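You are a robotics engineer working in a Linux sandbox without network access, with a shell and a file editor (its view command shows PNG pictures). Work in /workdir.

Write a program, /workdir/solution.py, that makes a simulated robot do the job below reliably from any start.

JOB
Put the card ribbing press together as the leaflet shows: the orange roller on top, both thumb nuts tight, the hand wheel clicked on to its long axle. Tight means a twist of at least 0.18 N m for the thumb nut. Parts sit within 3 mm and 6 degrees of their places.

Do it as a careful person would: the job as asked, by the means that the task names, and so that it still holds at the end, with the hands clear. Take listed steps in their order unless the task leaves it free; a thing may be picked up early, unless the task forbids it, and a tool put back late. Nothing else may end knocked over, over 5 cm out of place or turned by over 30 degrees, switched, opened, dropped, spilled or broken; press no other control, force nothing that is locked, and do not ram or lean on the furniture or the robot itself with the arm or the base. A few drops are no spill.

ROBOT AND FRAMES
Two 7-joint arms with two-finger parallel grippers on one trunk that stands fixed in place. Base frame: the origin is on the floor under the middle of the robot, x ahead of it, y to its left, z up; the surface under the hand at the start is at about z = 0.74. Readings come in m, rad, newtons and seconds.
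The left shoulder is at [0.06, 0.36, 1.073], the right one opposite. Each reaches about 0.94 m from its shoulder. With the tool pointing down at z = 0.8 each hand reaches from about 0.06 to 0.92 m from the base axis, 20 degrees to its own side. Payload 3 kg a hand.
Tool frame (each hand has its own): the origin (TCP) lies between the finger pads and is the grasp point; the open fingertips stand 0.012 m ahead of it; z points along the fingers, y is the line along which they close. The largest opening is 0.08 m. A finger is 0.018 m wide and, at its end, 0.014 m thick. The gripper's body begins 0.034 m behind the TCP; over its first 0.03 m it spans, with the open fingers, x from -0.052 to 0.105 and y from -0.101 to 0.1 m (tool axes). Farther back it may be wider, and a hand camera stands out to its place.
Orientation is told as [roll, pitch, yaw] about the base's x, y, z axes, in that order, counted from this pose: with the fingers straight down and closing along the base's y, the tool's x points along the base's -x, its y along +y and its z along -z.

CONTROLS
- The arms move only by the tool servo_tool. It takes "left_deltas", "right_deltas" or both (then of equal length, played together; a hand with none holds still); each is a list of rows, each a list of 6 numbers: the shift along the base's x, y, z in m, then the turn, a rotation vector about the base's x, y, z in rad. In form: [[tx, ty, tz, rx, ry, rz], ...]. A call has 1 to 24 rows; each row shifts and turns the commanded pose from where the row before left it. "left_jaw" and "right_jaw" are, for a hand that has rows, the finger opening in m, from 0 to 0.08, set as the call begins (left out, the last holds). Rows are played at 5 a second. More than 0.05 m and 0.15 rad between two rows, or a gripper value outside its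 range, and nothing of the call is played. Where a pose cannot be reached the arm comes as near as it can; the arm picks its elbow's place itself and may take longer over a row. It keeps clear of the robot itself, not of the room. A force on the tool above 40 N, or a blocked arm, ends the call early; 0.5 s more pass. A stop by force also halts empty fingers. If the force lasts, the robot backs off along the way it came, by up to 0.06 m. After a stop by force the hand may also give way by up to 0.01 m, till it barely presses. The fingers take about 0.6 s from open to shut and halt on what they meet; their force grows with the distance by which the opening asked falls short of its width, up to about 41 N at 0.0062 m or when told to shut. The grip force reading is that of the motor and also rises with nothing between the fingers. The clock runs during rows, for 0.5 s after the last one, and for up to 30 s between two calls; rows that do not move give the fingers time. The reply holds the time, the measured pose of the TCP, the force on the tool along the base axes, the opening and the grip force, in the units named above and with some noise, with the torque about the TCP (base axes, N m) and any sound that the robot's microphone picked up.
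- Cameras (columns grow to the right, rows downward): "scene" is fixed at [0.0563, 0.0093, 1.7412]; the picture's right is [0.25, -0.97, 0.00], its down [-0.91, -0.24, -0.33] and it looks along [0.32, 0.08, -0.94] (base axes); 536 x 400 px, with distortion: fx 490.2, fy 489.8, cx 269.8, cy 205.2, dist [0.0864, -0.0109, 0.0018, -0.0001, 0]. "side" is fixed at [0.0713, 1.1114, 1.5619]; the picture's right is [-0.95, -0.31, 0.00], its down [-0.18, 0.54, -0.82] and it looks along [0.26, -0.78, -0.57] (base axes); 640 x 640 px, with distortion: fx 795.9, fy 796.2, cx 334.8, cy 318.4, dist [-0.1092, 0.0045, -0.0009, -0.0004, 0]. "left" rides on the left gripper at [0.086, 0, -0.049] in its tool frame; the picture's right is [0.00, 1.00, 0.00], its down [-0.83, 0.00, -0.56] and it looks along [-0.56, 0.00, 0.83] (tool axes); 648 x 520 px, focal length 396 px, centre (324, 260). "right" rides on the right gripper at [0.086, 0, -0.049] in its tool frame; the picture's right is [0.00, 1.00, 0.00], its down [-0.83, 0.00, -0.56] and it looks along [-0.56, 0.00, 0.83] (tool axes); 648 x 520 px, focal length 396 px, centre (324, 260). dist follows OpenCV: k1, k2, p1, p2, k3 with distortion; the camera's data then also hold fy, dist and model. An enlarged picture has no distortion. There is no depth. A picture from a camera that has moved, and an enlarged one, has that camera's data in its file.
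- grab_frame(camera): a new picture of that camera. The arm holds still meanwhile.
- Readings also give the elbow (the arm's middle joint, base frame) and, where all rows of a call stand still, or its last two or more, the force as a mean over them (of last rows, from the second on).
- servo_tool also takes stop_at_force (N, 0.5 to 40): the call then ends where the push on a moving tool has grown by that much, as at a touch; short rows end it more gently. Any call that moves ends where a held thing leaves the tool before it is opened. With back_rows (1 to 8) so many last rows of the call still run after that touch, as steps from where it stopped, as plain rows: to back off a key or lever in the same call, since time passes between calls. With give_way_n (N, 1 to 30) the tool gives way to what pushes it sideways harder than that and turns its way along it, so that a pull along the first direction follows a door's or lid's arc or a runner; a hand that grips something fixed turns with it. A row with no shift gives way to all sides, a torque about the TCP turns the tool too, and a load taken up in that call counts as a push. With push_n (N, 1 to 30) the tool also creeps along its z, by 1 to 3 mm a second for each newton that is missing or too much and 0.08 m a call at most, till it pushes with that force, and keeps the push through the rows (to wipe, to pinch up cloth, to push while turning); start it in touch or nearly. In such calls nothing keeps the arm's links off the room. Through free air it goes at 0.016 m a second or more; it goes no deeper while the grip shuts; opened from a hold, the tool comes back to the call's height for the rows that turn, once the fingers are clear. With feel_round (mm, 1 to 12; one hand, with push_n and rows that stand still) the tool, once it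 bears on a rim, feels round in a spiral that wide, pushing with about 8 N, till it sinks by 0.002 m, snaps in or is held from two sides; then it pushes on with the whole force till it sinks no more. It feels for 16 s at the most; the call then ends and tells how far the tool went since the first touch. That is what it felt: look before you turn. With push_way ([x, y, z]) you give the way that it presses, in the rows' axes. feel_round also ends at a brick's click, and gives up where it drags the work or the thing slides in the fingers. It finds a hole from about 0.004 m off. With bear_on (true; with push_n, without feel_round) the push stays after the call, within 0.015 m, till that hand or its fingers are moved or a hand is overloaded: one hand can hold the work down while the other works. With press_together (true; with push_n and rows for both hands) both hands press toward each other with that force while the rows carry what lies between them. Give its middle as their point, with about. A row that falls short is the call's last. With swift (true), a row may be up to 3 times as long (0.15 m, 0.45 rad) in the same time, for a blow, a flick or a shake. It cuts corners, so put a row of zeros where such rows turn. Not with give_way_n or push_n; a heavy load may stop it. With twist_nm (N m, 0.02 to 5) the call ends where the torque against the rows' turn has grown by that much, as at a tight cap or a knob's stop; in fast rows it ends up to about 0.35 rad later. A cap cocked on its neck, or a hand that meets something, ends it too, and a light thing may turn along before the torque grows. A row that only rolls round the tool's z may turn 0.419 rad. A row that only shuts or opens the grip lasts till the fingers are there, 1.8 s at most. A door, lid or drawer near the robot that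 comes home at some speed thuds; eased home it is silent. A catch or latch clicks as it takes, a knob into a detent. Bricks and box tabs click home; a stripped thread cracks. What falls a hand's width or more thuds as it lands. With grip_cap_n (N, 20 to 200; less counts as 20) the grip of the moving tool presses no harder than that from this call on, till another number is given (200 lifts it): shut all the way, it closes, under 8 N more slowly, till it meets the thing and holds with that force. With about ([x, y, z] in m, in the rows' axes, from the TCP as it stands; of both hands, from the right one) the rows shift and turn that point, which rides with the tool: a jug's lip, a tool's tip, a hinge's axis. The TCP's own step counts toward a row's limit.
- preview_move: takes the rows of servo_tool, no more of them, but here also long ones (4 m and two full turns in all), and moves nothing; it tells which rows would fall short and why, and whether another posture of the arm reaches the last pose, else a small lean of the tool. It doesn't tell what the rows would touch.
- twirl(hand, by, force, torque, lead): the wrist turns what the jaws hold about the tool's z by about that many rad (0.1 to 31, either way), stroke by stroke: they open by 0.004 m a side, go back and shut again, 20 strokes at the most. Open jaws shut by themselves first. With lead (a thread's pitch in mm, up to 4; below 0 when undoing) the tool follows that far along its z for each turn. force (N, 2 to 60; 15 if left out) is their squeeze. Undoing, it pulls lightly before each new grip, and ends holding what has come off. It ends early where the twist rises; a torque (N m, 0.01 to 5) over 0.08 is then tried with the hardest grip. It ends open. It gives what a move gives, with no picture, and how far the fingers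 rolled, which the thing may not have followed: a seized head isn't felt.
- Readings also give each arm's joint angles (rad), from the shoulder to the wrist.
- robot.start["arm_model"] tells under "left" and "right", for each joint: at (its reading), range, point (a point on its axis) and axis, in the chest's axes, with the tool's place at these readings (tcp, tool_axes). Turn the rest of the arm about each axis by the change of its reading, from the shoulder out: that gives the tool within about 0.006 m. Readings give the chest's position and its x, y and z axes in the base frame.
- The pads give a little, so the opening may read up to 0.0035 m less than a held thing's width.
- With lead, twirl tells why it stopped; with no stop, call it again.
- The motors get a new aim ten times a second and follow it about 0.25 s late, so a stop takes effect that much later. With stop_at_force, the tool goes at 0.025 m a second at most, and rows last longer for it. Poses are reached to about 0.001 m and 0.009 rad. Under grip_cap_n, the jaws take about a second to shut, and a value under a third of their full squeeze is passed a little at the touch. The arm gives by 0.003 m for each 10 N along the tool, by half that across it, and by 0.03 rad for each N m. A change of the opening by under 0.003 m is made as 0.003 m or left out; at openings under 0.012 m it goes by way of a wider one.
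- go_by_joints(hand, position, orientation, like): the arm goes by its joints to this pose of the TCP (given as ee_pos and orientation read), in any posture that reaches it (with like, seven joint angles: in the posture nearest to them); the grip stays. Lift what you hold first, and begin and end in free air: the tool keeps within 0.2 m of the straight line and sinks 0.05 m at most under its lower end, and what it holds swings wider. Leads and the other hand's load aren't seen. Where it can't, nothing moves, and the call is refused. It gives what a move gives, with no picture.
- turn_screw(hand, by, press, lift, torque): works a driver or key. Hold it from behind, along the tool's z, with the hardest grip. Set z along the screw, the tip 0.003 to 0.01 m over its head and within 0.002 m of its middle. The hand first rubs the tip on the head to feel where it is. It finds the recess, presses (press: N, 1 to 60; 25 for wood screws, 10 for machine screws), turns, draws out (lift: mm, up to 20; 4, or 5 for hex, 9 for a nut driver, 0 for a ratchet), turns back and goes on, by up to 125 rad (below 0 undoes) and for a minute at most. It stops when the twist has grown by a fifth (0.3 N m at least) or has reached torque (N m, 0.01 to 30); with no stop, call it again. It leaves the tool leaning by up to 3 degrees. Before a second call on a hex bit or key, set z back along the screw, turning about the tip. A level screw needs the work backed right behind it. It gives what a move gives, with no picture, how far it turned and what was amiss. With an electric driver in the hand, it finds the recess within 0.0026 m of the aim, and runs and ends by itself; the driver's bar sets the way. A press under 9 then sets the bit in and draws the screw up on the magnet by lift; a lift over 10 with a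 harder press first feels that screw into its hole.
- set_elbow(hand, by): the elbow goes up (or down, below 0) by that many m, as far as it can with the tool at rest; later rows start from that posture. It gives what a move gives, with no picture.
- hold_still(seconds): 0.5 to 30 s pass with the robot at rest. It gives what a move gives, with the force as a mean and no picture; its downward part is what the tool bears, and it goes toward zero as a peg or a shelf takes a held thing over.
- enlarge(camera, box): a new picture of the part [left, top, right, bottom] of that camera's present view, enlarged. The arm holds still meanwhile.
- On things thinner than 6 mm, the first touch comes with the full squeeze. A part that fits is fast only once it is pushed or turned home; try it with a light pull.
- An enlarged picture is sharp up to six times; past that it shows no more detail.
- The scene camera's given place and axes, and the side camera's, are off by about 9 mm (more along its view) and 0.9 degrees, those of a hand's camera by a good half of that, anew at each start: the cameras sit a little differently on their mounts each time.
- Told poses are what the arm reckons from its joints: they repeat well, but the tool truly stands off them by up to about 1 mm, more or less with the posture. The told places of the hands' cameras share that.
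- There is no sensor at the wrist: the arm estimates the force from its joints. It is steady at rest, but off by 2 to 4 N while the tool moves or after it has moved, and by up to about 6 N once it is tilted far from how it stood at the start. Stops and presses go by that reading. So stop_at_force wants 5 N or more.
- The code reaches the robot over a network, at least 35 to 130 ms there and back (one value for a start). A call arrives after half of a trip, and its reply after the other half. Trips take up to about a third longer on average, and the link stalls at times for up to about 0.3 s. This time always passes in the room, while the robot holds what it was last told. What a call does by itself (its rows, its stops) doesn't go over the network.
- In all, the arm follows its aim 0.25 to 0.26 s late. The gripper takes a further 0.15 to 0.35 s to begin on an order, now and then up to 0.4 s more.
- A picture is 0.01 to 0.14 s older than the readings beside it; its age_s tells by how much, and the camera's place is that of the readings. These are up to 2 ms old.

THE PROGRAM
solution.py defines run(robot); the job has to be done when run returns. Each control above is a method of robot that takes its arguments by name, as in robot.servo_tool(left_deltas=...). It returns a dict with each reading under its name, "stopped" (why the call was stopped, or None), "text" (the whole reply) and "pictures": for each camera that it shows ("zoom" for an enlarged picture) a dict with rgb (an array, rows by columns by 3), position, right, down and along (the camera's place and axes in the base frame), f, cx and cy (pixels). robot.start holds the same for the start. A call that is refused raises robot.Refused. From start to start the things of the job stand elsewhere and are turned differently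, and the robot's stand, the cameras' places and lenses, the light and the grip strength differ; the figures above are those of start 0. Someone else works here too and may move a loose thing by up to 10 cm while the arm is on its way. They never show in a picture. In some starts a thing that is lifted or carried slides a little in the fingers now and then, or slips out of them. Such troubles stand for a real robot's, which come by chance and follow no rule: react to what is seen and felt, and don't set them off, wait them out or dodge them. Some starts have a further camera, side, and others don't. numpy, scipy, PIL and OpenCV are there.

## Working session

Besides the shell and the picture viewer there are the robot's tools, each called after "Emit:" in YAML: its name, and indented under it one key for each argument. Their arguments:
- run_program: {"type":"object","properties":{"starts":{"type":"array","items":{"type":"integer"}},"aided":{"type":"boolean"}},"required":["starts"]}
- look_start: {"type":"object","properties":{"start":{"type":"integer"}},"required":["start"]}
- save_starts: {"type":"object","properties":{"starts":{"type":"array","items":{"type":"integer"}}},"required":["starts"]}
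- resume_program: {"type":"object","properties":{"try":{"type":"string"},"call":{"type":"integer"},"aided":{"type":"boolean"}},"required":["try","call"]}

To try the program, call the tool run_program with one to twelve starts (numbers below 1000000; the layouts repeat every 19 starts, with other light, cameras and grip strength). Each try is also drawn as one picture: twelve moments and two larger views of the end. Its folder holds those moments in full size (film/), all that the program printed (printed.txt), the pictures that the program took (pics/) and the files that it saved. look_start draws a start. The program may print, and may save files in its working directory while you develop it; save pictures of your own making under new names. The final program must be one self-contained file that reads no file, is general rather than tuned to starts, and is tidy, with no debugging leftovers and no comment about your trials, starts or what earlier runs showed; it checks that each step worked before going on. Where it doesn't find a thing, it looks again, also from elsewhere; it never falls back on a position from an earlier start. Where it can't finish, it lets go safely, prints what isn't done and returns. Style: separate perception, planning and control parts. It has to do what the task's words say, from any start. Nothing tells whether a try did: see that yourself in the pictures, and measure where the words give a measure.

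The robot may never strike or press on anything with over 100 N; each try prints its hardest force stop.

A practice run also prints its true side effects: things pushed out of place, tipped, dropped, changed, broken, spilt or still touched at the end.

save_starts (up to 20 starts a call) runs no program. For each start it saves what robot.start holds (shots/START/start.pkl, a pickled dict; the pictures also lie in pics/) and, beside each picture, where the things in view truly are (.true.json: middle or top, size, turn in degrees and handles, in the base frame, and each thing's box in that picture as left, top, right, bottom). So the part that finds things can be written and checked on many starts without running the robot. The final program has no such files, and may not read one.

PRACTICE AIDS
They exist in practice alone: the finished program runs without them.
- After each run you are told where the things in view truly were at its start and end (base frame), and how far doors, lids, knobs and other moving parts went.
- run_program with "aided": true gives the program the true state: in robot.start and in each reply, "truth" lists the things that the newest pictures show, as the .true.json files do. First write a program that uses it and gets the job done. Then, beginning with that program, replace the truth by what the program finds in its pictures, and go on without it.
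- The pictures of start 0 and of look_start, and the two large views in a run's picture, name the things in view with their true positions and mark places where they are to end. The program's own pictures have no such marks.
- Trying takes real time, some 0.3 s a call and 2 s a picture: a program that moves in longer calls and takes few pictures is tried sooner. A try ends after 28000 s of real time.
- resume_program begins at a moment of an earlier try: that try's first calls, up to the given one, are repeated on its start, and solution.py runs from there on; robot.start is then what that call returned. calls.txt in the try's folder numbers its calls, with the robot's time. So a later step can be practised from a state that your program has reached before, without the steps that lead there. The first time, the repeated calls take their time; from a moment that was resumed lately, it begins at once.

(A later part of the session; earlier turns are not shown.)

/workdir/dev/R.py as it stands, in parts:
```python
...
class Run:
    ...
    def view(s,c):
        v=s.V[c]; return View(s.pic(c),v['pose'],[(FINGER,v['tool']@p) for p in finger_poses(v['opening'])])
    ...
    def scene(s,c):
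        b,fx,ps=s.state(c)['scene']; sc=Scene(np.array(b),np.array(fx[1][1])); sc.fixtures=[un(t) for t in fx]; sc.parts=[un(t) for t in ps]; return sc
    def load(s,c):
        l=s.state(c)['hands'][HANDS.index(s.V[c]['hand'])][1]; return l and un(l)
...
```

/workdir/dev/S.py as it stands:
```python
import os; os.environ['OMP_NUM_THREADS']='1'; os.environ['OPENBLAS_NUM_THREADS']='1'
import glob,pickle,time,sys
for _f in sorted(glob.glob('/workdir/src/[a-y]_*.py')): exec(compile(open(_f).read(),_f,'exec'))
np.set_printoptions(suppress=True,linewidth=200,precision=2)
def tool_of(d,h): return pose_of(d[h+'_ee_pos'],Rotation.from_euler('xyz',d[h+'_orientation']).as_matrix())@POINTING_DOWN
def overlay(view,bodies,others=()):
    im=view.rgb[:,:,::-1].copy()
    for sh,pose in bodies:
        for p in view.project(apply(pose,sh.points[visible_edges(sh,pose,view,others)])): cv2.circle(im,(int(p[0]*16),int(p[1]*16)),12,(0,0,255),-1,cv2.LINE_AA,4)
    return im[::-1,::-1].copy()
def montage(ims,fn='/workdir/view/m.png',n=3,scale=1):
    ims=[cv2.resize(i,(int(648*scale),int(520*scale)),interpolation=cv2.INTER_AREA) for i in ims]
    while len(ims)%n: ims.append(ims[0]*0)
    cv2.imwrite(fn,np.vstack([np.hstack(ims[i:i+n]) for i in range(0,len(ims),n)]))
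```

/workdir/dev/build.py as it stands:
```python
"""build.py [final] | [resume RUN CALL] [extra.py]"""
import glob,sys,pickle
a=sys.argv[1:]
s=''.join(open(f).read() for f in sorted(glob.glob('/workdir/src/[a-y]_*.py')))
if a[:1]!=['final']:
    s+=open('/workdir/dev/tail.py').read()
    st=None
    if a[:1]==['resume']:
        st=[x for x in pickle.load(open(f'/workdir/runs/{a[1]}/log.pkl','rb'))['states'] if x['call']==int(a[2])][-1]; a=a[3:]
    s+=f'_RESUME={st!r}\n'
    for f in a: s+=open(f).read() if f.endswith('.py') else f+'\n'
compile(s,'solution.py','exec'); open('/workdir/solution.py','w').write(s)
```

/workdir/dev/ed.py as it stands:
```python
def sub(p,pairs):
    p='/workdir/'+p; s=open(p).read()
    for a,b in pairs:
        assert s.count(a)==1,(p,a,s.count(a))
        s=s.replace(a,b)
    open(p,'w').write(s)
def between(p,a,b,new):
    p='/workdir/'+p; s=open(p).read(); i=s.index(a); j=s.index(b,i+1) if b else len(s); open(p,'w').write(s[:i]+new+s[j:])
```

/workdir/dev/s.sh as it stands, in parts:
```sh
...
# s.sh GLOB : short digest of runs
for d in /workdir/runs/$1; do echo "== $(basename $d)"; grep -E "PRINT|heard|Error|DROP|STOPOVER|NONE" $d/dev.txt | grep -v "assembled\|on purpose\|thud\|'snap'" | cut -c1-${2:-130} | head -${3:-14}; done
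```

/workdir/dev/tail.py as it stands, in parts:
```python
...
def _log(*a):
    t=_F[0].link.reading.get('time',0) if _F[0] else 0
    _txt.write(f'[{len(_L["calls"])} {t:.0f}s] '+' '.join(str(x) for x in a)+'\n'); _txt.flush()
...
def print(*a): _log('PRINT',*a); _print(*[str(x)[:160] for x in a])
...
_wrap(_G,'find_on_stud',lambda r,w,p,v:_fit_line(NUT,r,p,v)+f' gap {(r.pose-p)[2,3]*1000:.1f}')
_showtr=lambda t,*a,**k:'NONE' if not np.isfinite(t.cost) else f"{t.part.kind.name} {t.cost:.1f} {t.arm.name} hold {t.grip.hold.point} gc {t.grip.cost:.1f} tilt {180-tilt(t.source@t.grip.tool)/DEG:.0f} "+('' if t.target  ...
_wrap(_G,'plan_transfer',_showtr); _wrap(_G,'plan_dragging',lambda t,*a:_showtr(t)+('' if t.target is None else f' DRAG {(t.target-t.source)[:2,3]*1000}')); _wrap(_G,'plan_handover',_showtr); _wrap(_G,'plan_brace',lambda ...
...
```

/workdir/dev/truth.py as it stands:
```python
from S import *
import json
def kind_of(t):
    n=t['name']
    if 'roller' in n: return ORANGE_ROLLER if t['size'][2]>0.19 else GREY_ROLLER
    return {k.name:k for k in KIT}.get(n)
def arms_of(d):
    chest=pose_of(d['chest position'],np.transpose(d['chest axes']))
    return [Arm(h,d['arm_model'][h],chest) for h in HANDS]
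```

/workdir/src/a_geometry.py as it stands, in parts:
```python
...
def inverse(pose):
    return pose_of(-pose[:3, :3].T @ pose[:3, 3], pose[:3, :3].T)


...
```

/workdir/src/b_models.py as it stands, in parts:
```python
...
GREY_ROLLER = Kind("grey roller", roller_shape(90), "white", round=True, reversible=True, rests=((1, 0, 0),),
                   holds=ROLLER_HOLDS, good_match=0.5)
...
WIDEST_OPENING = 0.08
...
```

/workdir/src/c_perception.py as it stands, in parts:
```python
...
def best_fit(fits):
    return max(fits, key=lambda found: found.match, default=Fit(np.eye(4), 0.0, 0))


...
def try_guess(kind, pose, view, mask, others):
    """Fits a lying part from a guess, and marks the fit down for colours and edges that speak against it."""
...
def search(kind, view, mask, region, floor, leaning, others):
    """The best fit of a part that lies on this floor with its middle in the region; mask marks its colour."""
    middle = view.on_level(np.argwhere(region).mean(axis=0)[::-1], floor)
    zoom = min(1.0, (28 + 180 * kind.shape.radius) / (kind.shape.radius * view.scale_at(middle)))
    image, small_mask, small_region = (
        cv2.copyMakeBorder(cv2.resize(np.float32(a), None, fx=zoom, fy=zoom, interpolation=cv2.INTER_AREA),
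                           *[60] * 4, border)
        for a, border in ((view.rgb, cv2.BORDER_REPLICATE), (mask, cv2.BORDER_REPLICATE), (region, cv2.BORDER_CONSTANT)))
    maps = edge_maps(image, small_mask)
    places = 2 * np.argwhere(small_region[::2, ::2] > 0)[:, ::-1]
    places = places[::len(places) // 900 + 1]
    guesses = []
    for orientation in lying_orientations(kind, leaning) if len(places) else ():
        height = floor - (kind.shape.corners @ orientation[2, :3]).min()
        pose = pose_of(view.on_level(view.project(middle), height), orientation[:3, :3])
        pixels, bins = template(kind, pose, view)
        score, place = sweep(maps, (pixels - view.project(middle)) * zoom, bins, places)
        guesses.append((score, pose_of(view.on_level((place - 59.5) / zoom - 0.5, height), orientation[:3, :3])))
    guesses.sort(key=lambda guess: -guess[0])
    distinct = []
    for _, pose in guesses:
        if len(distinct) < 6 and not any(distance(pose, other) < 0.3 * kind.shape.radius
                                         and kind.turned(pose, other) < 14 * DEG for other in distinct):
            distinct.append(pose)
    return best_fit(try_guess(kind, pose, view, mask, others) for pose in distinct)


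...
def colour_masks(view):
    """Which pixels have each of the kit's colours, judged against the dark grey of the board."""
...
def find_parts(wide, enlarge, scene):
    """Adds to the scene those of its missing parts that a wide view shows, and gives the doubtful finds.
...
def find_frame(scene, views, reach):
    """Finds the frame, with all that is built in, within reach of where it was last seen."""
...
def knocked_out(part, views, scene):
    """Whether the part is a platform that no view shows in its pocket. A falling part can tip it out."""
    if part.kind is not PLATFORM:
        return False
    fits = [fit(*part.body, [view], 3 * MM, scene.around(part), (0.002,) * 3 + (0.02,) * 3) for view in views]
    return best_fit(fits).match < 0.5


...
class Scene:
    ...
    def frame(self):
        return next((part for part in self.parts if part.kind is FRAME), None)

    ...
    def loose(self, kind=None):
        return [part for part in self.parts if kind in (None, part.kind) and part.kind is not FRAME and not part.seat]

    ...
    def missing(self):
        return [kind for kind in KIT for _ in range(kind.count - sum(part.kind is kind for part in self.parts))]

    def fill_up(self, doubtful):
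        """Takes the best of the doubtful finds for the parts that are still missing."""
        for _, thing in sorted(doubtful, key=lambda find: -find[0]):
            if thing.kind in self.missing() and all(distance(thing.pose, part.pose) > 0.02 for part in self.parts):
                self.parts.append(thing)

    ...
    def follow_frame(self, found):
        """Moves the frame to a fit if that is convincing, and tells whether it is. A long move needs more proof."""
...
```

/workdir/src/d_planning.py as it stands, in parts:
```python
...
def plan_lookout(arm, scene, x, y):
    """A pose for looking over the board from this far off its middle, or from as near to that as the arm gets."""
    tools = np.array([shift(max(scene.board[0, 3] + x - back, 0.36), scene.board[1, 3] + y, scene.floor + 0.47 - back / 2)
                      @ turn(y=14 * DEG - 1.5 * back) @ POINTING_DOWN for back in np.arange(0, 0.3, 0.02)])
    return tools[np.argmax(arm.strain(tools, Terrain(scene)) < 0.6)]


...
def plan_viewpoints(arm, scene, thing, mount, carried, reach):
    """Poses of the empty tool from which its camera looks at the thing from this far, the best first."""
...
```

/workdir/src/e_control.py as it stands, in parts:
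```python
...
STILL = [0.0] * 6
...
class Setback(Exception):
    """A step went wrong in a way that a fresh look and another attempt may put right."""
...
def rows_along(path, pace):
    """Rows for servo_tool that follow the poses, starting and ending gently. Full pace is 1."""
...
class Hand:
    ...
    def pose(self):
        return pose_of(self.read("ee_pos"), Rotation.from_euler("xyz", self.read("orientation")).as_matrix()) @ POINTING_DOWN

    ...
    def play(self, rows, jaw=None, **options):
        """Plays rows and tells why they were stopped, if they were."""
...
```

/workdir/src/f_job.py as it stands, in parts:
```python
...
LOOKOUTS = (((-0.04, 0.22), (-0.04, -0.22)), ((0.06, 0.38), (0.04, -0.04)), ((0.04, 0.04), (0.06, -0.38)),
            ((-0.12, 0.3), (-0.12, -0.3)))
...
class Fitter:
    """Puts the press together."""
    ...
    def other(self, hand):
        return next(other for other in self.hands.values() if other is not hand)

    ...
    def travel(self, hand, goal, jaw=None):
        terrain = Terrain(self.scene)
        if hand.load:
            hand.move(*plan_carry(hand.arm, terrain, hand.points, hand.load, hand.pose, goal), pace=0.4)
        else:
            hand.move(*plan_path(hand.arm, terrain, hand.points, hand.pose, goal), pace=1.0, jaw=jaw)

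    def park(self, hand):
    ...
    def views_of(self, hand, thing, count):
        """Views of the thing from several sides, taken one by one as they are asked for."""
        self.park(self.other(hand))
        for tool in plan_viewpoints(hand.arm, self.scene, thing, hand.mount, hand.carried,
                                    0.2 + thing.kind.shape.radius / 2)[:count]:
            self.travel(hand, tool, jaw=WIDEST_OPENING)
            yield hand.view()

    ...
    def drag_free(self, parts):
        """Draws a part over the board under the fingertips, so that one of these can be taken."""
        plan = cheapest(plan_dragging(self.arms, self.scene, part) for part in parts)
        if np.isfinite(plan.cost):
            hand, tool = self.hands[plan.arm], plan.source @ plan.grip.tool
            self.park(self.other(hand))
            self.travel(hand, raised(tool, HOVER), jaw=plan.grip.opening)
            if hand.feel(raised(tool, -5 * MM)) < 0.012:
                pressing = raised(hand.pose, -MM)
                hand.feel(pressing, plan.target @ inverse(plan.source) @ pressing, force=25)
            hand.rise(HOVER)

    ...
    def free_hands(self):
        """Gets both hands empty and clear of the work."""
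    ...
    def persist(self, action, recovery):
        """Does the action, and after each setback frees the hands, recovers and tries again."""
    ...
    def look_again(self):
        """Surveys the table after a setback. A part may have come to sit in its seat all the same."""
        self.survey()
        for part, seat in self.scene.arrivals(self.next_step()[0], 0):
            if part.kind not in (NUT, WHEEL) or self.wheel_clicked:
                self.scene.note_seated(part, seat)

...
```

```bash
cd /workdir && grep -v "identify [hfbto]\|find_frame" runs/019_start53/dev.txt | head -30 | cut -c1-150
```

```text
[0 199s] plan_handover NONE 
[0 199s] plan_transfer NONE (4s)
[0 199s] plan_dragging top plate 0.5 right hold (np.float64(0.008879308145540166), np.float64(0.02798113984220363), np.float64(8.040737053213952)) gc 
[3 217s]   stopped: stopped in row 17 (right hand): the force on the tool changed by as much as was asked; the commanded pose now lies on the row's li
[3 217s] feel drag_free short 4.9 F [ 0.4 -0.4  1.3] 
[4 221s] feel drag_free short 1.0 F [ 1.1 -2.5  2.8] 
[5 223s] PRINT Setback: there is no way to take the part
[14 238s] identify grey roller m=0.50 at [457.  39. 781.] tilt 110 err [-2.3 13.2 18.8] t110/90 
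[16 238s] identify grey roller m=0.30 at [311.  -1. 773.] tilt 109 err [-148.   -26.7   11.3] t109/90 
[17 238s] identify grey roller m=0.45 at [404. 628. 754.] tilt 92 err [-55.3 601.8  -7.6] t92/90 
[24 238s] identify grey roller m=0.77 at [458.  26. 763.] tilt 90 err [-1.   0.1  1.1] t90/90 
[25 238s] plan_transfer grey roller 0.7 right hold (0, 0, 10) gc 0.2 tilt 15 15 slide 0  
[28 262s] find_again roller m=0.75 n=315 d=1.1/0.1 err [0.  0.  1.4] t90/90 
[30 263s] fit roller m=0.76 n=568 d=0.2/0.2 err [-0.1  0.1  1.5] t90/90 
[31 265s] feel reach_for short 1.1 F [ 0.7 -1.2  0.7] 
[32 267s] set_jaw right 28.8 25.9N 
[34 268s] find_in_hand roller m=0.81 n=195 d=0.7/0.1 err [-0.2  0.5  0.8] t90/90 
[36 273s] find_in_hand roller m=0.84 n=195 d=0.1/0.1 err [-0.4  0.5  0.3] t90/90 
[38 275s] find_in_hand roller m=0.83 n=195 d=0.0/0.0 err [-0.9  0.8  0.4] t90/90 
[39 279s] feel lower_in short 0.6 F [ 0.5  0.6 -1.3] 
[42 282s] find_in_seat roller m=0.79 n=286 d=0.1/0.2 err [-0.6  0.7  0.9] t90/90 
[42 282s] END
```

```bash
cd /workdir/dev && sed -i 's/return best_fit(fits).match < 0.5$/return best_fit(fits).match < 0.57/' ../src/c_perception.py && sed -i 's/pressing = raised(hand.pose, -MM)/pressing = raised(hand.pose, -2 * MM)/' ../src/f_job.py && sed -i 's/hold {t.grip.hold.point}/hold {np.round(t.grip.hold.point).astype(int)}/' tail.py && python o.py '019*53' 14 w14
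```

```text
(no output)
```

View /workdir/view/m.png

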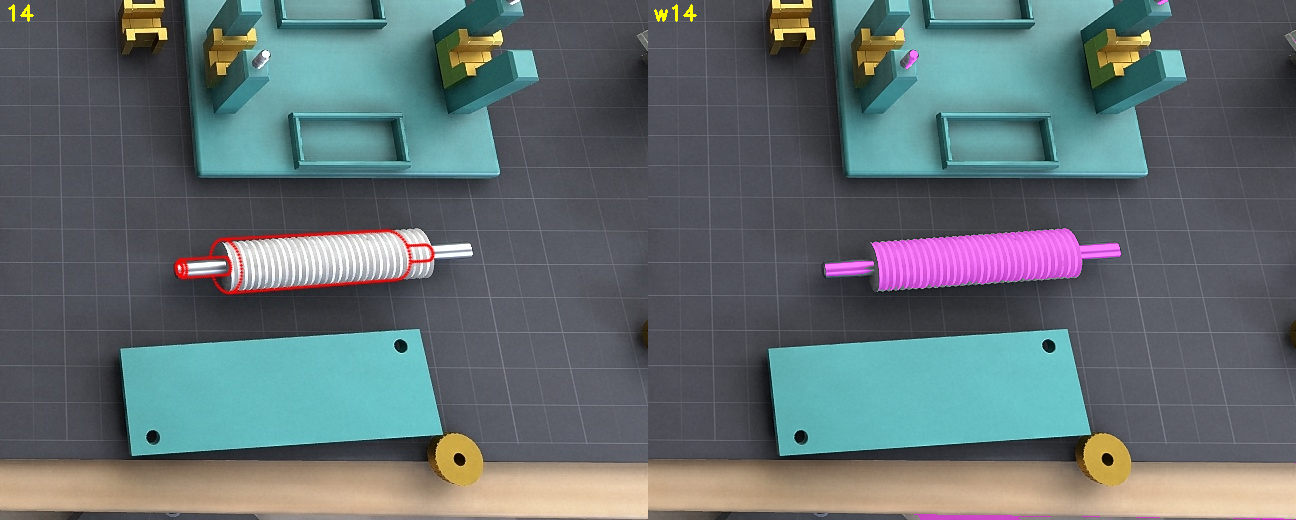

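```bash
cd /workdir/dev && cat > x5.py <<'E'
from R import *
import S
r=Run('019_start53'); v=r.view(14); sc=r.scene(14); m=colour_masks(v)['white']
n,lab,st,_=cv2.connectedComponentsWithStats(np.uint8(m)); reg=lab==1+st[1:,4].argmax()
G=try_guess.__globals__; tg=try_guess; ims=[]
def t2(k,p,*a):
    f=tg(k,p,*a); f2=tg(k,f.pose,*a); print(p[:3,3]*1000,p[:3,2],'->',f.pose[:3,3]*1000,f.pose[:3,2],round(f.match,2),round(f2.match,2)); ims.append(overlay(v,[(k.shape,f.pose)])); return f
G['try_guess']=t2
search(GREY_ROLLER,v,m,reg,sc.floor,False,[])
p=r.scene(28).loose(GREY_ROLLER)[0].pose; t2(GREY_ROLLER,p,v,m,[])
montage([i[170:350,150:500] for i in (ims[0],ims[-1])],n=2)
E
python x5.py
```

```text
[460.79  24.3  762.45] [ 0.16 -0.99  0.  ] -> [459.71  24.13 762.09] [ 0.1  -0.99  0.07] 0.35 0.68
[453.44  -2.3  762.45] [-0.16 -0.99  0.  ] -> [454.4   -2.57 762.47] [-0.14 -0.99 -0.01] 0.11 0.11
[473.1  -36.96 762.45] [ 0.31 -0.95  0.  ] -> [473.49 -39.56 762.38] [ 0.31 -0.95  0.07] 0.08 0.07
[472.48  18.86 762.45] [-0.45  0.89  0.  ] -> [472.35  20.42 762.42] [-0.43  0.9   0.06] 0.04 0.04
[476.71  -9.64 762.45] [ 0.45 -0.89  0.  ] -> [476.17  -9.47 762.42] [ 0.45 -0.89 -0.02] 0.05 0.05
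[448.97  57.18 762.45] [0.31 0.95 0.  ] -> [448.56  56.53 762.5 ] [ 0.31  0.95 -0.01] 0.03 0.04
[459.03  26.02 763.39] [ 0.08 -1.   -0.  ] -> [458.44  26.49 763.73] [ 0.08 -1.    0.  ] 0.68 0.69
```

```bash
cd /workdir/dev && cat > e4.py <<'E'
from ed import *
sub('src/c_perception.py',[('''    return best_fit(try_guess(kind, pose, view, mask, others) for pose in distinct)
''','''    found = best_fit(try_guess(kind, pose, view, mask, others) for pose in distinct)
    return best_fit([found, try_guess(kind, found.pose, view, mask, others)]) if found.match else found
''')])
E
python e4.py; cat > x_steps.py <<'E'
def _EXPERIMENT(robot):
    f=Fitter(robot); f.free_hands(); f.look_again()
    for _ in range(_N): f.persist(f.fit_next_part,f.look_again)
E
cd ..; python dev/build.py resume 016_start52 453 dev/x_steps.py '_N=2'
```

```text
(no output)
```

Emit:
resume_program:
  try: "016_start52"
  call: 453
  aided: true

```text
start 52: the program ran to its end; ended at 924 s after 73 calls; force stops 0; side effects: none; picture: runs/020_start52/film.png
truly, at the start (base frame, m): press frame middle [0.518, 0.029, 0.802], turned 12.0 degrees; bearing block middle [0.494, 0.374, 0.763], turned 157.0 degrees; bearing block middle [0.624, 0.258, 0.763], turned 154.0 degrees; bearing block middle [0.501, -0.104, 0.763], turned 121.0 degrees; bearing block middle [0.523, 0.145, 0.763], turned -91.0 degrees; ribbed roller middle [0.42, 0.27, 0.765], turned -2.0 degrees; ribbed roller middle [0.42, -0.279, 0.765], turned 5.0 degrees; feed platform middle [0.608, 0.356, 0.777], turned -153.0 degrees; feed platform middle [0.634, -0.291, 0.777], turned -52.0 degrees; top plate middle [0.336, -0.079, 0.756], turned 100.0 degrees; thumb nut middle [0.348, 0.066,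 0.755], turned 147.0 degrees; thumb nut middle [0.591, -0.152, 0.755], turned -54.0 degrees; hand wheel middle [0.505, -0.33, 0.776], turned -92.0 degrees; black project board middle [0.475, 0.0, 0.751], turned -90.0 degrees; folded teal t-shirt middle [0.645, -0.582, 0.771], turned -89.0 degrees; ribbing press leaflet middle [0.813, 0.01, 0.873], turned -85.0 degrees
truly, at the end (base frame, m): press frame middle [0.518, 0.029, 0.802], turned 12.0 degrees; bearing block middle [0.591, 0.044, 0.817], turned 12.0 degrees; bearing block middle [0.591, 0.044, 0.787], turned -168.0 degrees; bearing block middle [0.445, 0.014, 0.817], turned -168.0 degrees; bearing block middle [0.445, 0.014, 0.787], turned 11.0 degrees; ribbed roller middle [0.518, 0.029, 0.792], turned 101.0 degrees; ribbed roller middle [0.509, 0.027, 0.822], turned 102.0 degrees; feed platform middle [0.509, 0.075, 0.791], turned -168.0 degrees; feed platform middle [0.528, -0.016, 0.791], turned -168.0 degrees; top plate middle [0.518, 0.029, 0.84], turned -168.0 degrees; thumb nut middle [0.348, 0.066, 0.755], turned 147.0 degrees; thumb nut middle [0.591, -0.152, 0.755], turned -54.0 degrees; hand wheel middle [0.505, -0.33, 0.776], turned -126.0 degrees; black project board middle [0.475, 0.0, 0.751], turned -90.0 degrees; ribbing press leaflet middle [0.813, 0.01, 0.873], turned -85.0 degrees
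Setback: there is no way to take the part
```

```bash
cd /workdir && grep -E "identify|plan_|PRINT|find_again|find_in_seat|Error" runs/020_start52/dev.txt | head -30 | cut -c1-130
```

```text
[5 801s] identify top plate m=0.46 at [543. -73. 782.] tilt 15 err [-5.2 14.7 26. ] t15/0 
[6 801s] identify feed platform m=0.91 at [532. -31. 784.] tilt 90 err [ 0.7 -0.5 -1.4] t90/90 
[7 801s] identify hand wheel m=0.20 at [443. -16. 775.] tilt 114 err [-61.7 314.2  -0.7] t114/90 
[8 801s] identify hand wheel m=0.08 at [563.  56. 866.] tilt 66 err [ 58.2 386.4  90.1] t66/90 
[9 801s] identify hand wheel m=0.24 at [264. 586. 767.] tilt 104 err [-241.   916.5   -8.8] t104/90 
[10 801s] identify hand wheel m=0.18 at [268.  20. 766.] tilt 98 err [-236.8  350.2   -9.7] t98/90 
[11 801s] identify hand wheel m=0.44 at [ 830. -243.  767.] tilt 109 err [324.9  87.   -8.7] t109/90 
[12 801s] identify hand wheel m=0.14 at [407. 612. 766.] tilt 91 err [-97.7 942.   -9.8] t91/90 
[13 801s] identify thumb nut m=0.89 at [ 591. -151.  756.] tilt 0 err [-0.5  0.6  0.8] t0/0 
[14 801s] identify thumb nut m=0.85 at [348.  66. 756.] tilt 0 err [0.2 0.5 0.6] t0/0 
[15 801s] identify top plate m=0.78 at [547. -88. 755.] tilt 3 err [-1.3  0.1 -1.1] t3/0 
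[16 801s] identify hand wheel m=0.87 at [ 504. -331.  776.] tilt 89 err [-1.4 -0.7  0.5] t89/90 
[16 801s] plan_transfer feed platform 2.6 right hold [54 -8 26] gc 0.3 tilt 45 45 slide 0  
[19 823s] find_again platform m=0.82 n=340 d=1.3/3.2 err [ 1.4 -1.6 -1. ] t87/90 
[35 852s] find_in_seat platform m=0.72 n=249 d=1.2/0.7 err [-1.3  0.  -0.6] t0/0 
[35 852s] plan_handover NONE 
[35 852s] plan_transfer NONE (4s)
[35 852s] plan_dragging top plate 1.8 right hold [0 0 9] gc 0.0 tilt 0 0 slide 0 STOPOVER DRAG [-60.62 -35.  ] (4s)
[39 872s] PRINT Setback: there is no way to take the part
[47 889s] identify top plate m=0.89 at [ 488. -123.  756.] tilt 0 err [0.6 0.4 0.3] t0/0 
[48 889s] identify hand wheel m=0.20 at [464.  -8. 776.] tilt 70 err [-41.4 322.3   0.3] t70/90 
[49 889s] identify hand wheel m=0.22 at [604.  25. 774.] tilt 90 err [ 99.2 355.   -1.9] t90/90 
[50 889s] identify hand wheel m=0.16 at [272. 283. 766.] tilt 90 err [-233.5  613.    -9.8] t90/90 
[51 889s] identify hand wheel m=0.31 at [265. -47. 766.] tilt 80 err [-239.6  282.8   -9.6] t80/90 
[52 889s] identify hand wheel m=0.42 at [ 835. -245.  767.] tilt 109 err [330.1  85.2  -8.7] t109/90 
[53 889s] identify hand wheel m=0.20 at [367. 612. 767.] tilt 124 err [-138.4  941.8   -8.8] t124/90 
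[54 889s] identify thumb nut m=0.87 at [349.  67. 756.] tilt 0 err [0.5 0.6 0.8] t0/0 
[55 889s] identify thumb nut m=0.92 at [ 591. -151.  755.] tilt 0 err [0.5 0.7 0.5] t0/0 
[56 889s] identify hand wheel m=0.82 at [ 504. -330.  777.] tilt 89 err [-1.2 -0.1  0.7] t89/90 
[56 889s] plan_transfer top plate 0.9 left hold [20  0  4] gc 0.7 tilt 0 0 slide 0  
```

```bash
cd /workdir/dev && cat > e5.py <<'E'
from ed import *
between('src/f_job.py','    def survey(self)','    def sight_frame','''    def views_of(self, hand, thing, count):
        """Views of the thing from several sides, taken one by one as they are asked for."""
        self.park(self.other(hand))
        for tool in plan_viewpoints(hand.arm, self.scene, thing, hand.mount, hand.carried,
                                    0.2 + thing.kind.shape.radius / 2)[:count]:
            with contextlib.suppress(FellShort):
                self.travel(hand, tool, jaw=WIDEST_OPENING)
            yield hand.view()

    def overviews(self):
        """Views by hand, taken as they are asked for: from the lookouts, then from all round the frame."""
        for places in LOOKOUTS:
            goals = {hand: plan_lookout(hand.arm, self.scene, *place) for hand, place in zip(self.hands.values(), places)}
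            for hand in sorted(goals, key=lambda hand: hand.side * (hand.pose[1, 3] - goals[hand][1, 3])):
                with contextlib.suppress(FellShort):
                    self.travel(hand, goals[hand], jaw=WIDEST_OPENING)
            yield {hand: hand.view() for hand in goals}
        for hand in self.hands.values() if self.scene.frame else ():
            yield from ({hand: view} for view in self.views_of(hand, self.scene.frame, 7))

    def survey(self):
        """Finds the frame and all loose parts anew, from as many places as it takes."""
        scene = self.scene
        found, doubtful = copy.copy(scene), []
        found.parts = [scene.frame] + scene.built_in if scene.built_in else []
        for number, views in enumerate(self.overviews()):
            if found.built_in:
                found.follow_frame(best_fit(find_frame(found, [view], 0.12) for view in views.values()))
            if number == 0:
                found.parts = [part for part in found.parts if not knocked_out(part, views.values(), found)]
            for hand, view in views.items():
                doubtful += find_parts(view, hand.view_of_pixels, found)
            if not found.missing():
                break
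        found.fill_up([(1, part) for part in scene.built_in] + doubtful)
        scene.parts = found.parts
        if scene.frame is None:
            raise Setback("the frame was not found")

''')
E
python e5.py; cat > x_drop.py <<'E'
_mv=Hand.move; _rng=[None]; _nd=[0,None]
def _mv2(self,*path,pace=0.5,jaw=None):
    if _rng[0] is None: _rng[0]=np.random.default_rng(int(abs(self.pose[0,3])*1e4)+_SEED)
    key=self.load and len(_F[0].scene.built_in)
    if self.load and _nd[1]!=key: _nd[:]=0,key
    w=_sys._getframe(1).f_code.co_name
    if self.load and _nd[0]<1 and _rng[0].random()<(0.6 if pace==0.4 and len(path)>6 else 0.3 if w=='line_up' else 0):
        _nd[0]+=1
        rows=rows_along([self.pose,*path],pace); k=int(_rng[0].integers(1,len(rows)))
        self.play(rows[:k]); p=self.pose@self.load.pose
        _log('DROP',self.load.kind.name,k,len(rows),np.round((inverse(_F[0].scene.frame.pose)@p)[:3,3]*1000))
        self.play((rows[k:k+3]+[STILL]*3)[:3],jaw=self.opening+0.012); raise Setback('x')
    return _mv(self,*path,pace=pace,jaw=jaw)
Hand.move=_mv2
def print(*a): _log('PRINT',*a)
E
sed -i "s/on purpose/Setback: x\$/" s.sh; sed -i 's/|NONE"/|plan_transfer NONE|DRAG"/' s.sh; cat s.sh; cd ..; python dev/build.py dev/x_drop.py '_SEED=1'
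```

```text
#!/bin/bash
# s.sh GLOB : short digest of runs
for d in /workdir/runs/$1; do echo "== $(basename $d)"; grep -E "PRINT|heard|Error|DROP|STOPOVER|plan_transfer NONE|DRAG" $d/dev.txt | grep -v "assembled\|Setback: x$\|thud\|'snap'" | cut -c1-${2:-130} | head -${3:-14}; done
```

Emit:
run_program:
  starts: [100,101,102,103,104,105,106,107]
  aided: true

```text
start 100: the program ran to its end; ended at 497 s after 261 calls; force stops 0; side effects: none; picture: runs/021_start100/film.png
truly, at the start (base frame, m): press frame middle [0.556, 0.056, 0.802], turned -2.0 degrees; bearing block middle [0.394, 0.25, 0.763], turned 170.0 degrees; bearing block middle [0.571, 0.543, 0.76], turned -13.0 degrees; bearing block middle [0.442, 0.234, 0.763], turned 136.0 degrees; bearing block middle [0.275, 0.159, 0.753], turned 161.0 degrees; ribbed roller middle [0.42, 0.37, 0.765], turned 1.0 degrees; ribbed roller middle [0.42, -0.179, 0.765], turned 6.0 degrees; feed platform middle [0.345, 0.367, 0.777], turned -115.0 degrees; feed platform middle [0.519, -0.153, 0.777], turned -167.0 degrees; top plate middle [0.389, 0.052, 0.756], turned 86.0 degrees; thumb nut middle [0.502, 0.472, 0.755], turned -90.0 degrees; thumb nut middle [0.312, -0.103, 0.755], turned 179.0 degrees; hand wheel middle [0.505, -0.23, 0.776], turned -92.0 degrees; ribbing press leaflet middle [0.792, 0.155, 0.873], turned -92.0 degrees; black project board middle [0.475, 0.1, 0.751], turned -90.0 degrees
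truly, at the end (base frame, m): press frame middle [0.556, 0.056, 0.802], turned -2.0 degrees; bearing block middle [0.482, 0.06, 0.787], turned 178.0 degrees; bearing block middle [0.631, 0.053, 0.787], turned -3.0 degrees; bearing block middle [0.441, 0.025, 0.763], turned -73.0 degrees; bearing block middle [0.275, 0.159, 0.753], turned 161.0 degrees; ribbed roller middle [0.597, 0.073, 0.781], turned 138.0 degrees; ribbed roller middle [0.42, -0.179, 0.765], turned 9.0 degrees; feed platform middle [0.345, 0.367, 0.777], turned -115.0 degrees; feed platform middle [0.519, -0.153, 0.777], turned -167.0 degrees; top plate middle [0.389, 0.052, 0.756], turned 86.0 degrees; thumb nut middle [0.502, 0.472, 0.755], turned -90.0 degrees; thumb nut middle [0.312, -0.103, 0.755], turned 179.0 degrees; hand wheel middle [0.505, -0.23, 0.776], turned -102.0 degrees

start 101: the program ran to its end; ended at 890 s after 512 calls; force stops 0; side effects: none; picture: runs/021_start101/film.png
truly, at the start (base frame, m): press frame middle [0.642, 0.052, 0.802], turned -110.0 degrees; bearing block middle [0.455, 0.229, 0.763], turned 115.0 degrees; bearing block middle [0.459, 0.424, 0.763], turned 31.0 degrees; bearing block middle [0.448, 0.115, 0.763], turned -70.0 degrees; bearing block middle [0.642, 0.564, 0.753], turned 42.0 degrees; ribbed roller middle [0.513, 0.375, 0.765], turned 1.0 degrees; ribbed roller middle [0.506, -0.174, 0.765], turned 7.0 degrees; feed platform middle [0.703, 0.443, 0.777], turned -56.0 degrees; feed platform middle [0.426, -0.226, 0.777], turned -86.0 degrees; top plate middle [0.425, -0.037, 0.756], turned 105.0 degrees; thumb nut middle [0.592, 0.398, 0.755], turned -53.0 degrees; thumb nut middle [0.663, -0.229,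 0.755], turned -97.0 degrees; hand wheel middle [0.59, -0.226, 0.776], turned -92.0 degrees; black project board middle [0.564, 0.104, 0.751], turned -91.0 degrees; folded teal t-shirt middle [0.746, -0.482, 0.771], turned -89.0 degrees; folded teal t-shirt middle [0.749, -0.478, 0.75], turned -91.0 degrees
truly, at the end (base frame, m): press frame middle [0.642, 0.052, 0.802], turned -110.0 degrees; bearing block middle [0.615, -0.019, 0.787], turned 69.0 degrees; bearing block middle [0.668, 0.122, 0.817], turned 69.0 degrees; bearing block middle [0.668, 0.121, 0.787], turned -111.0 degrees; bearing block middle [0.615, -0.019, 0.817], turned 70.0 degrees; ribbed roller middle [0.641, 0.051, 0.792], turned -21.0 degrees; ribbed roller middle [0.539, -0.013, 0.778], turned -64.0 degrees; feed platform middle [0.685, 0.036, 0.791], turned -111.0 degrees; feed platform middle [0.606, 0.09, 0.804], turned -112.0 degrees; top plate middle [0.415, -0.04, 0.756], turned 99.0 degrees; thumb nut middle [0.592, 0.398, 0.755], turned -53.0 degrees; thumb nut middle [0.663, -0.229, 0.755], turned -97.0 degrees; hand wheel middle [0.591, -0.226, 0.776], turned -118.0 degrees

start 102: the program ran to its end; ended at 1284 s after 686 calls; force stops 0; side effects: none; picture: runs/021_start102/film.png
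truly, at the start (base frame, m): press frame middle [0.73, -0.084, 0.802], turned -97.0 degrees; bearing block middle [0.608, 0.145, 0.763], turned 135.0 degrees; bearing block middle [0.518, 0.327, 0.763], turned 19.0 degrees; bearing block middle [0.713, 0.13, 0.763], turned 157.0 degrees; bearing block middle [0.532, 0.132, 0.763], turned -179.0 degrees; ribbed roller middle [0.574, 0.282, 0.765], turned 3.0 degrees; ribbed roller middle [0.575, -0.267, 0.765], turned 9.0 degrees; feed platform middle [0.766, 0.378, 0.777], turned -121.0 degrees; feed platform middle [0.756, -0.265, 0.777], turned 113.0 degrees; top plate middle [0.49, -0.226, 0.756], turned -69.0 degrees; thumb nut middle [0.642, 0.301, 0.755], turned 116.0 degrees; thumb nut middle [0.657, -0.384, 0.755], turned -21.0 degrees; hand wheel middle [0.66, -0.318, 0.776], turned -91.0 degrees; black project board middle [0.629, 0.012, 0.751], turned -90.0 degrees
truly, at the end (base frame, m): press frame middle [0.73, -0.084, 0.802], turned -97.0 degrees; bearing block middle [0.721, -0.158, 0.787], turned 84.0 degrees; bearing block middle [0.738, -0.009, 0.817], turned 83.0 degrees; bearing block middle [0.738, -0.009, 0.787], turned 83.0 degrees; bearing block middle [0.721, -0.159, 0.817], turned 83.0 degrees; ribbed roller middle [0.73, -0.084, 0.792], turned 173.0 degrees; ribbed roller middle [0.728, -0.093, 0.822], turned 173.0 degrees; feed platform middle [0.683, -0.078, 0.791], turned -97.0 degrees; feed platform middle [0.776, -0.089, 0.791], turned -97.0 degrees; top plate middle [0.73, -0.083, 0.84], turned 83.0 degrees; thumb nut middle [0.642, 0.301, 0.755], turned 116.0 degrees; thumb nut middle [0.657, -0.384, 0.755], turned -21.0 degrees; hand wheel middle [0.66, -0.318, 0.776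], turned -126.0 degrees

start 103: the program ran to its end; ended at 990 s after 649 calls; force stops 0; side effects: press roller low on the floor; picture: runs/021_start103/film.png
truly, at the start (base frame, m): press frame middle [0.702, -0.114, 0.802], turned -101.0 degrees; bearing block middle [0.756, 0.13, 0.763], turned -140.0 degrees; bearing block middle [0.496, 0.198, 0.763], turned 12.0 degrees; bearing block middle [0.471, -0.024, 0.763], turned -138.0 degrees; bearing block middle [0.498, 0.049, 0.763], turned -103.0 degrees; ribbed roller middle [0.57, 0.22, 0.765], turned 2.0 degrees; ribbed roller middle [0.57, -0.329, 0.765], turned 8.0 degrees; feed platform middle [0.741, 0.323, 0.777], turned -155.0 degrees; feed platform middle [0.741, -0.311, 0.777], turned 159.0 degrees; top plate middle [0.513, -0.123, 0.753], turned -178.0 degrees; thumb nut middle [0.446, -0.196, 0.749], turned -109.0 degrees; thumb nut middle [0.635, -0.296, 0.755], turned 94.0 degrees; hand wheel middle [0.655, -0.38, 0.776], turned -92.0 degrees; black project board middle [0.625, -0.05, 0.751], turned -90.0 degrees; ribbing press leaflet middle [0.966, -0.078, 0.873], turned -94.0 degrees; folded teal t-shirt middle [0.796, -0.632, 0.771], turned -89.0 degrees
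truly, at the end (base frame, m): press frame middle [0.702, -0.114, 0.802], turned -101.0 degrees; bearing block middle [0.756, 0.13, 0.763], turned -140.0 degrees; bearing block middle [0.536, 0.126, 0.763], turned -15.0 degrees; bearing block middle [0.716, -0.04, 0.787], turned -100.0 degrees; bearing block middle [0.688, -0.187, 0.787], turned -101.0 degrees; ribbed roller middle [0.435, -0.293, 0.015], turned -69.0 degrees; ribbed roller middle [0.57, -0.329, 0.765], turned 11.0 degrees; feed platform middle [0.741, 0.323, 0.777], turned -155.0 degrees; feed platform middle [0.741, -0.311, 0.777], turned 159.0 degrees; top plate middle [0.513, -0.123, 0.753], turned -179.0 degrees; thumb nut middle [0.446, -0.196, 0.749], turned -109.0 degrees; thumb nut middle [0.635, -0.296, 0.755], turned 94.0 degrees; hand wheel middle [0.655, -0.38, 0.776], turned -100.0 degrees

start 104: the program ran to its end; ended at 1368 s after 617 calls; force stops 0; side effects: none; picture: runs/021_start104/film.png
truly, at the start (base frame, m): press frame middle [0.537, 0.156, 0.802], turned -89.0 degrees; bearing block middle [0.48, 0.497, 0.763], turned 31.0 degrees; bearing block middle [0.477, 0.444, 0.763], turned -150.0 degrees; bearing block middle [0.341, 0.24, 0.763], turned -55.0 degrees; bearing block middle [0.354, 0.378, 0.763], turned -60.0 degrees; ribbed roller middle [0.419, 0.425, 0.765], turned -1.0 degrees; ribbed roller middle [0.425, -0.124, 0.765], turned 6.0 degrees; feed platform middle [0.633, 0.456, 0.777], turned -61.0 degrees; feed platform middle [0.508, -0.019, 0.777], turned -88.0 degrees; top plate middle [0.391, 0.09, 0.756], turned 105.0 degrees; thumb nut middle [0.54, 0.311, 0.755], turned 58.0 degrees; thumb nut middle [0.33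, -0.062, 0.755], turned -138.0 degrees; hand wheel middle [0.51, -0.174, 0.776], turned -93.0 degrees; folded teal t-shirt middle [0.646, -0.432, 0.771], turned -89.0 degrees; folded teal t-shirt middle [0.648, -0.428, 0.75], turned -91.0 degrees; ribbing press leaflet middle [0.813, 0.117, 0.873], turned -86.0 degrees
truly, at the end (base frame, m): press frame middle [0.536, 0.156, 0.802], turned -90.0 degrees; bearing block middle [0.537, 0.081, 0.817], turned 90.0 degrees; bearing block middle [0.536, 0.231, 0.787], turned -90.0 degrees; bearing block middle [0.537, 0.081, 0.787], turned -91.0 degrees; bearing block middle [0.536, 0.232, 0.817], turned -90.0 degrees; ribbed roller middle [0.537, 0.156, 0.792], turned -180.0 degrees; ribbed roller middle [0.536, 0.147, 0.822], turned 1.0 degrees; feed platform middle [0.583, 0.156, 0.791], turned -90.0 degrees; feed platform middle [0.49, 0.156, 0.791], turned -90.0 degrees; top plate middle [0.537, 0.156, 0.84], turned 91.0 degrees; thumb nut middle [0.516, 0.231, 0.855], turned 3.0 degrees; thumb nut middle [0.556, 0.081, 0.855], turned -121.0 degrees; hand wheel middle [0.537, 0.053, 0.822], turned 1.0 degrees

start 105: the program ran to its end; ended at 1882 s after 874 calls; force stops 0; side effects: none; picture: runs/021_start105/film.png
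truly, at the start (base frame, m): press frame middle [0.507, 0.114, 0.802], turned 74.0 degrees; bearing block middle [0.24, 0.154, 0.758], turned 161.0 degrees; bearing block middle [0.485, 0.304, 0.763], turned -31.0 degrees; bearing block middle [0.583, 0.252, 0.763], turned 179.0 degrees; bearing block middle [0.324, 0.235, 0.763], turned -130.0 degrees; ribbed roller middle [0.37, 0.37, 0.765], turned -1.0 degrees; ribbed roller middle [0.37, -0.179, 0.765], turned 3.0 degrees; feed platform middle [0.487, 0.477, 0.777], turned 68.0 degrees; feed platform middle [0.289, -0.124, 0.777], turned 55.0 degrees; top plate middle [0.335, 0.1, 0.756], turned -90.0 degrees; thumb nut middle [0.571, 0.444, 0.755], turned -69.0 degrees; thumb nut middle [0.248, 0.015, 0.751], turned 116.0 degrees; hand wheel middle [0.455, -0.23, 0.776], turned -90.0 degrees; black project board middle [0.425, 0.1, 0.751], turned -90.0 degrees; folded teal t-shirt middle [0.595, -0.482, 0.771], turned -89.0 degrees; ribbing press leaflet middle [0.758, 0.098, 0.873], turned -101.0 degrees
truly, at the end (base frame, m): press frame middle [0.506, 0.114, 0.802], turned 75.0 degrees; bearing block middle [0.486, 0.042, 0.817], turned 74.0 degrees; bearing block middle [0.527, 0.187, 0.817], turned -106.0 degrees; bearing block middle [0.527, 0.187, 0.787], turned -106.0 degrees; bearing block middle [0.487, 0.043, 0.787], turned 74.0 degrees; ribbed roller middle [0.507, 0.114, 0.792], turned 164.0 degrees; ribbed roller middle [0.505, 0.106, 0.822], turned -16.0 degrees; feed platform middle [0.461, 0.127, 0.791], turned -106.0 degrees; feed platform middle [0.552, 0.102, 0.791], turned 75.0 degrees; top plate middle [0.506, 0.115, 0.84], turned -105.0 degrees; thumb nut middle [0.505, 0.037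, 0.855], turned 110.0 degrees; thumb nut middle [0.508, 0.192, 0.855], turned -86.0 degrees; hand wheel middle [0.479, 0.015, 0.822], turned 164.0 degrees

start 106: the program ran to its end; ended at 783 s after 527 calls; force stops 0; side effects: none; picture: runs/021_start106/film.png
truly, at the start (base frame, m): press frame middle [0.496, 0.057, 0.802], turned -170.0 degrees; bearing block middle [0.518, 0.426, 0.763], turned 73.0 degrees; bearing block middle [0.308, 0.345, 0.763], turned -29.0 degrees; bearing block middle [0.35, 0.246, 0.763], turned 127.0 degrees; bearing block middle [0.51, 0.293, 0.763], turned -36.0 degrees; ribbed roller middle [0.37, 0.37, 0.765], turned 0.0 degrees; ribbed roller middle [0.37, -0.179, 0.765], turned 7.0 degrees; feed platform middle [0.476, 0.497, 0.777], turned -168.0 degrees; feed platform middle [0.566, -0.216, 0.777], turned -54.0 degrees; top plate middle [0.288, 0.065, 0.756], turned 95.0 degrees; thumb nut middle [0.262, 0.253, 0.755], turned 47.0 degrees; thumb nut middle [0.584, 0.181, 0.755], turned -95.0 degrees; hand wheel middle [0.455, -0.23, 0.776], turned -92.0 degrees; ribbing press leaflet middle [0.75, 0.164, 0.873], turned -91.0 degrees; black project board middle [0.425, 0.1, 0.751], turned -90.0 degrees; folded teal t-shirt middle [0.596, -0.482, 0.771], turned -89.0 degrees
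truly, at the end (base frame, m): press frame middle [0.496, 0.057, 0.802], turned -170.0 degrees; bearing block middle [0.569, 0.071, 0.787], turned 10.0 degrees; bearing block middle [0.57, 0.071, 0.817], turned 11.0 degrees; bearing block middle [0.422, 0.044, 0.787], turned -171.0 degrees; bearing block middle [0.422, 0.044, 0.817], turned -170.0 degrees; ribbed roller middle [0.495, 0.057, 0.792], turned 100.0 degrees; ribbed roller middle [0.552, -0.201, 0.762], turned -82.0 degrees; feed platform middle [0.513, -0.024, 0.78], turned 7.0 degrees; feed platform middle [0.488, 0.104, 0.791], turned 11.0 degrees; top plate middle [0.288, 0.065, 0.756], turned 95.0 degrees; thumb nut middle [0.262, 0.253, 0.755], turned 47.0 degrees; thumb nut middle [0.584, 0.181, 0.755], turned -95.0 degrees; hand wheel middle [0.455, -0.231, 0.776], turned -158.0 degrees

start 107: the program ran to its end; ended at 533 s after 313 calls; force stops 0; side effects: none; picture: runs/021_start107/film.png
truly, at the start (base frame, m): press frame middle [0.595, -0.219, 0.802], turned -89.0 degrees; bearing block middle [0.343, 0.102, 0.759], turned 88.0 degrees; bearing block middle [0.594, 0.192, 0.763], turned 70.0 degrees; bearing block middle [0.52, 0.335, 0.763], turned 27.0 degrees; bearing block middle [0.673, 0.305, 0.763], turned -124.0 degrees; ribbed roller middle [0.473, 0.24, 0.765], turned 4.0 degrees; ribbed roller middle [0.47, -0.309, 0.765], turned 9.0 degrees; feed platform middle [0.602, 0.122, 0.777], turned -9.0 degrees; feed platform middle [0.745, -0.38, 0.761], turned 111.0 degrees; top plate middle [0.42, -0.015, 0.756], turned 60.0 degrees; thumb nut middle [0.382, 0.148, 0.755], turned -15.0 degrees; thumb nut middle [0.379, -0.228, 0.755],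 turned 27.0 degrees; hand wheel middle [0.554, -0.361, 0.776], turned -92.0 degrees; black project board middle [0.526, -0.031, 0.751], turned -90.0 degrees; ribbing press leaflet middle [0.818, -0.063, 0.873], turned -89.0 degrees; folded teal t-shirt middle [0.696, -0.632, 0.771], turned -89.0 degrees
truly, at the end (base frame, m): press frame middle [0.595, -0.219, 0.802], turned -89.0 degrees; bearing block middle [0.593, -0.144, 0.787], turned 92.0 degrees; bearing block middle [0.594, 0.192, 0.763], turned 70.0 degrees; bearing block middle [0.52, 0.335, 0.763], turned 27.0 degrees; bearing block middle [0.597, -0.294, 0.787], turned 92.0 degrees; ribbed roller middle [0.497, -0.219, 0.762], turned 12.0 degrees; ribbed roller middle [0.47, -0.309, 0.764], turned 0.0 degrees; feed platform middle [0.602, 0.122, 0.777], turned -9.0 degrees; feed platform middle [0.745, -0.38, 0.761], turned 111.0 degrees; top plate middle [0.42, -0.015, 0.756], turned 60.0 degrees; thumb nut middle [0.382, 0.148, 0.755], turned -15.0 degrees; thumb nut middle [0.379, -0.228, 0.755], turned 27.0 degrees; hand wheel middle [0.554, -0.361, 0.776], turned -124.0 degrees
```

```bash
cd /workdir; for d in runs/021_*; do echo "== $d drops $(grep -c DROP $d/dev.txt) $(tail -1 $d/dev.txt)"; grep -E "DROP|PRINT|Error|DRAG" $d/dev.txt | grep -v "Setback: x$" | grep -B1 -E "PRINT|Error|DRAG" | grep -v "^--" | sed 's/ [0-9]*s\]/]/; s/PRINT //; s/Setback: //' | cut -c1-100 | uniq -f1 | head -14; done
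```

```text
== runs/021_start100 drops 2 [261 497s] END
[126] DROP grey roller 18 21 [ -4.  41. 134.]
[149] there is no way to take the part
[261] Not finished. Still to be fitted: top plate, orange roller, feed platform, grey roller, hand w
== runs/021_start101 drops 6 [512 890s] END
[391] DROP orange roller 38 51 [-83.  58. 125.]
[414] there is no way to take the part
[512] Not finished. Still to be fitted: top plate, orange roller, feed platform, hand wheel, thumb n
== runs/021_start102 drops 7 [686 1284s] END
[355] DROP orange roller 45 56 [-18.  10. 132.]
[386] the hand met something on its way to the feed platform
[452] DROP top plate 8 9 [ -1.  -8. 142.]
[493] the fingers missed the feed platform
[523] the right hand fell short
[563] the feed platform could not be made out
[686] Not finished. Still to be fitted: top plate, feed platform, hand wheel, thumb nut
== runs/021_start103 drops 3 [649 990s] END
[99] DROP bearing block 8 37 [216. 214.  67.]
[129] the bearing block is not where it was
[177] DROP grey roller 22 28 [ 17.  78. 102.]
[237] the grey roller is not where it was
[649] Not finished. Still to be fitted: top plate, orange roller, feed platform, grey roller, hand w
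== runs/021_start104 drops 11 [617 1368s] END
[76] DROP bearing block 4 23 [260.  56.  61.]
[106] the bearing block is not where it was
[567] DROP hand wheel 2 13 [-315.   31.   64.]
[617] The press is assembled.
== runs/021_start105 drops 11 [874 1882s] END
[213] DROP feed platform 20 25 [ 59.  38. 157.]
[239] the hand met something on its way to the feed platform
[379] DROP bearing block 26 29 [-228.  -42.   41.]
[405] the bearing block is not where it was
[783] DROP hand wheel 1 3 [-162.    0.   73.]
[816] the hand wheel is not where it was
[874] The press is assembled.
== runs/021_start106 drops 6 [527 783s] END
[367] DROP orange roller 23 28 [-11. -68. 111.]
[398] the hand met something on its way to the feed platform
[527] Not finished. Still to be fitted: top plate, orange roller, feed platform, hand wheel, thumb n
== runs/021_start107 drops 2 [313 533s] END
[39] the bearing block is not where it was
[156] DROP grey roller 27 36 [ 26. 101.  74.]
[183] plan_dragging NONE DRAG [ 0. 30.] (4s)
[183] there is no way to take the part
[207] plan_dragging NONE DRAG [ 0. 30.] (4s)
[207] there is no way to take the part
[231] plan_dragging NONE DRAG [ 0. 30.] (5s)
[231] there is no way to take the part
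[255] plan_dragging NONE DRAG [ 0. 30.] (4s)
[255] there is no way to take the part
[287] plan_dragging NONE DRAG [ 0. 30.] (4s)
[287] there is no way to take the part
[311] plan_dragging NONE DRAG [ 0. 30.] (4s)
[311] there is no way to take the part
```

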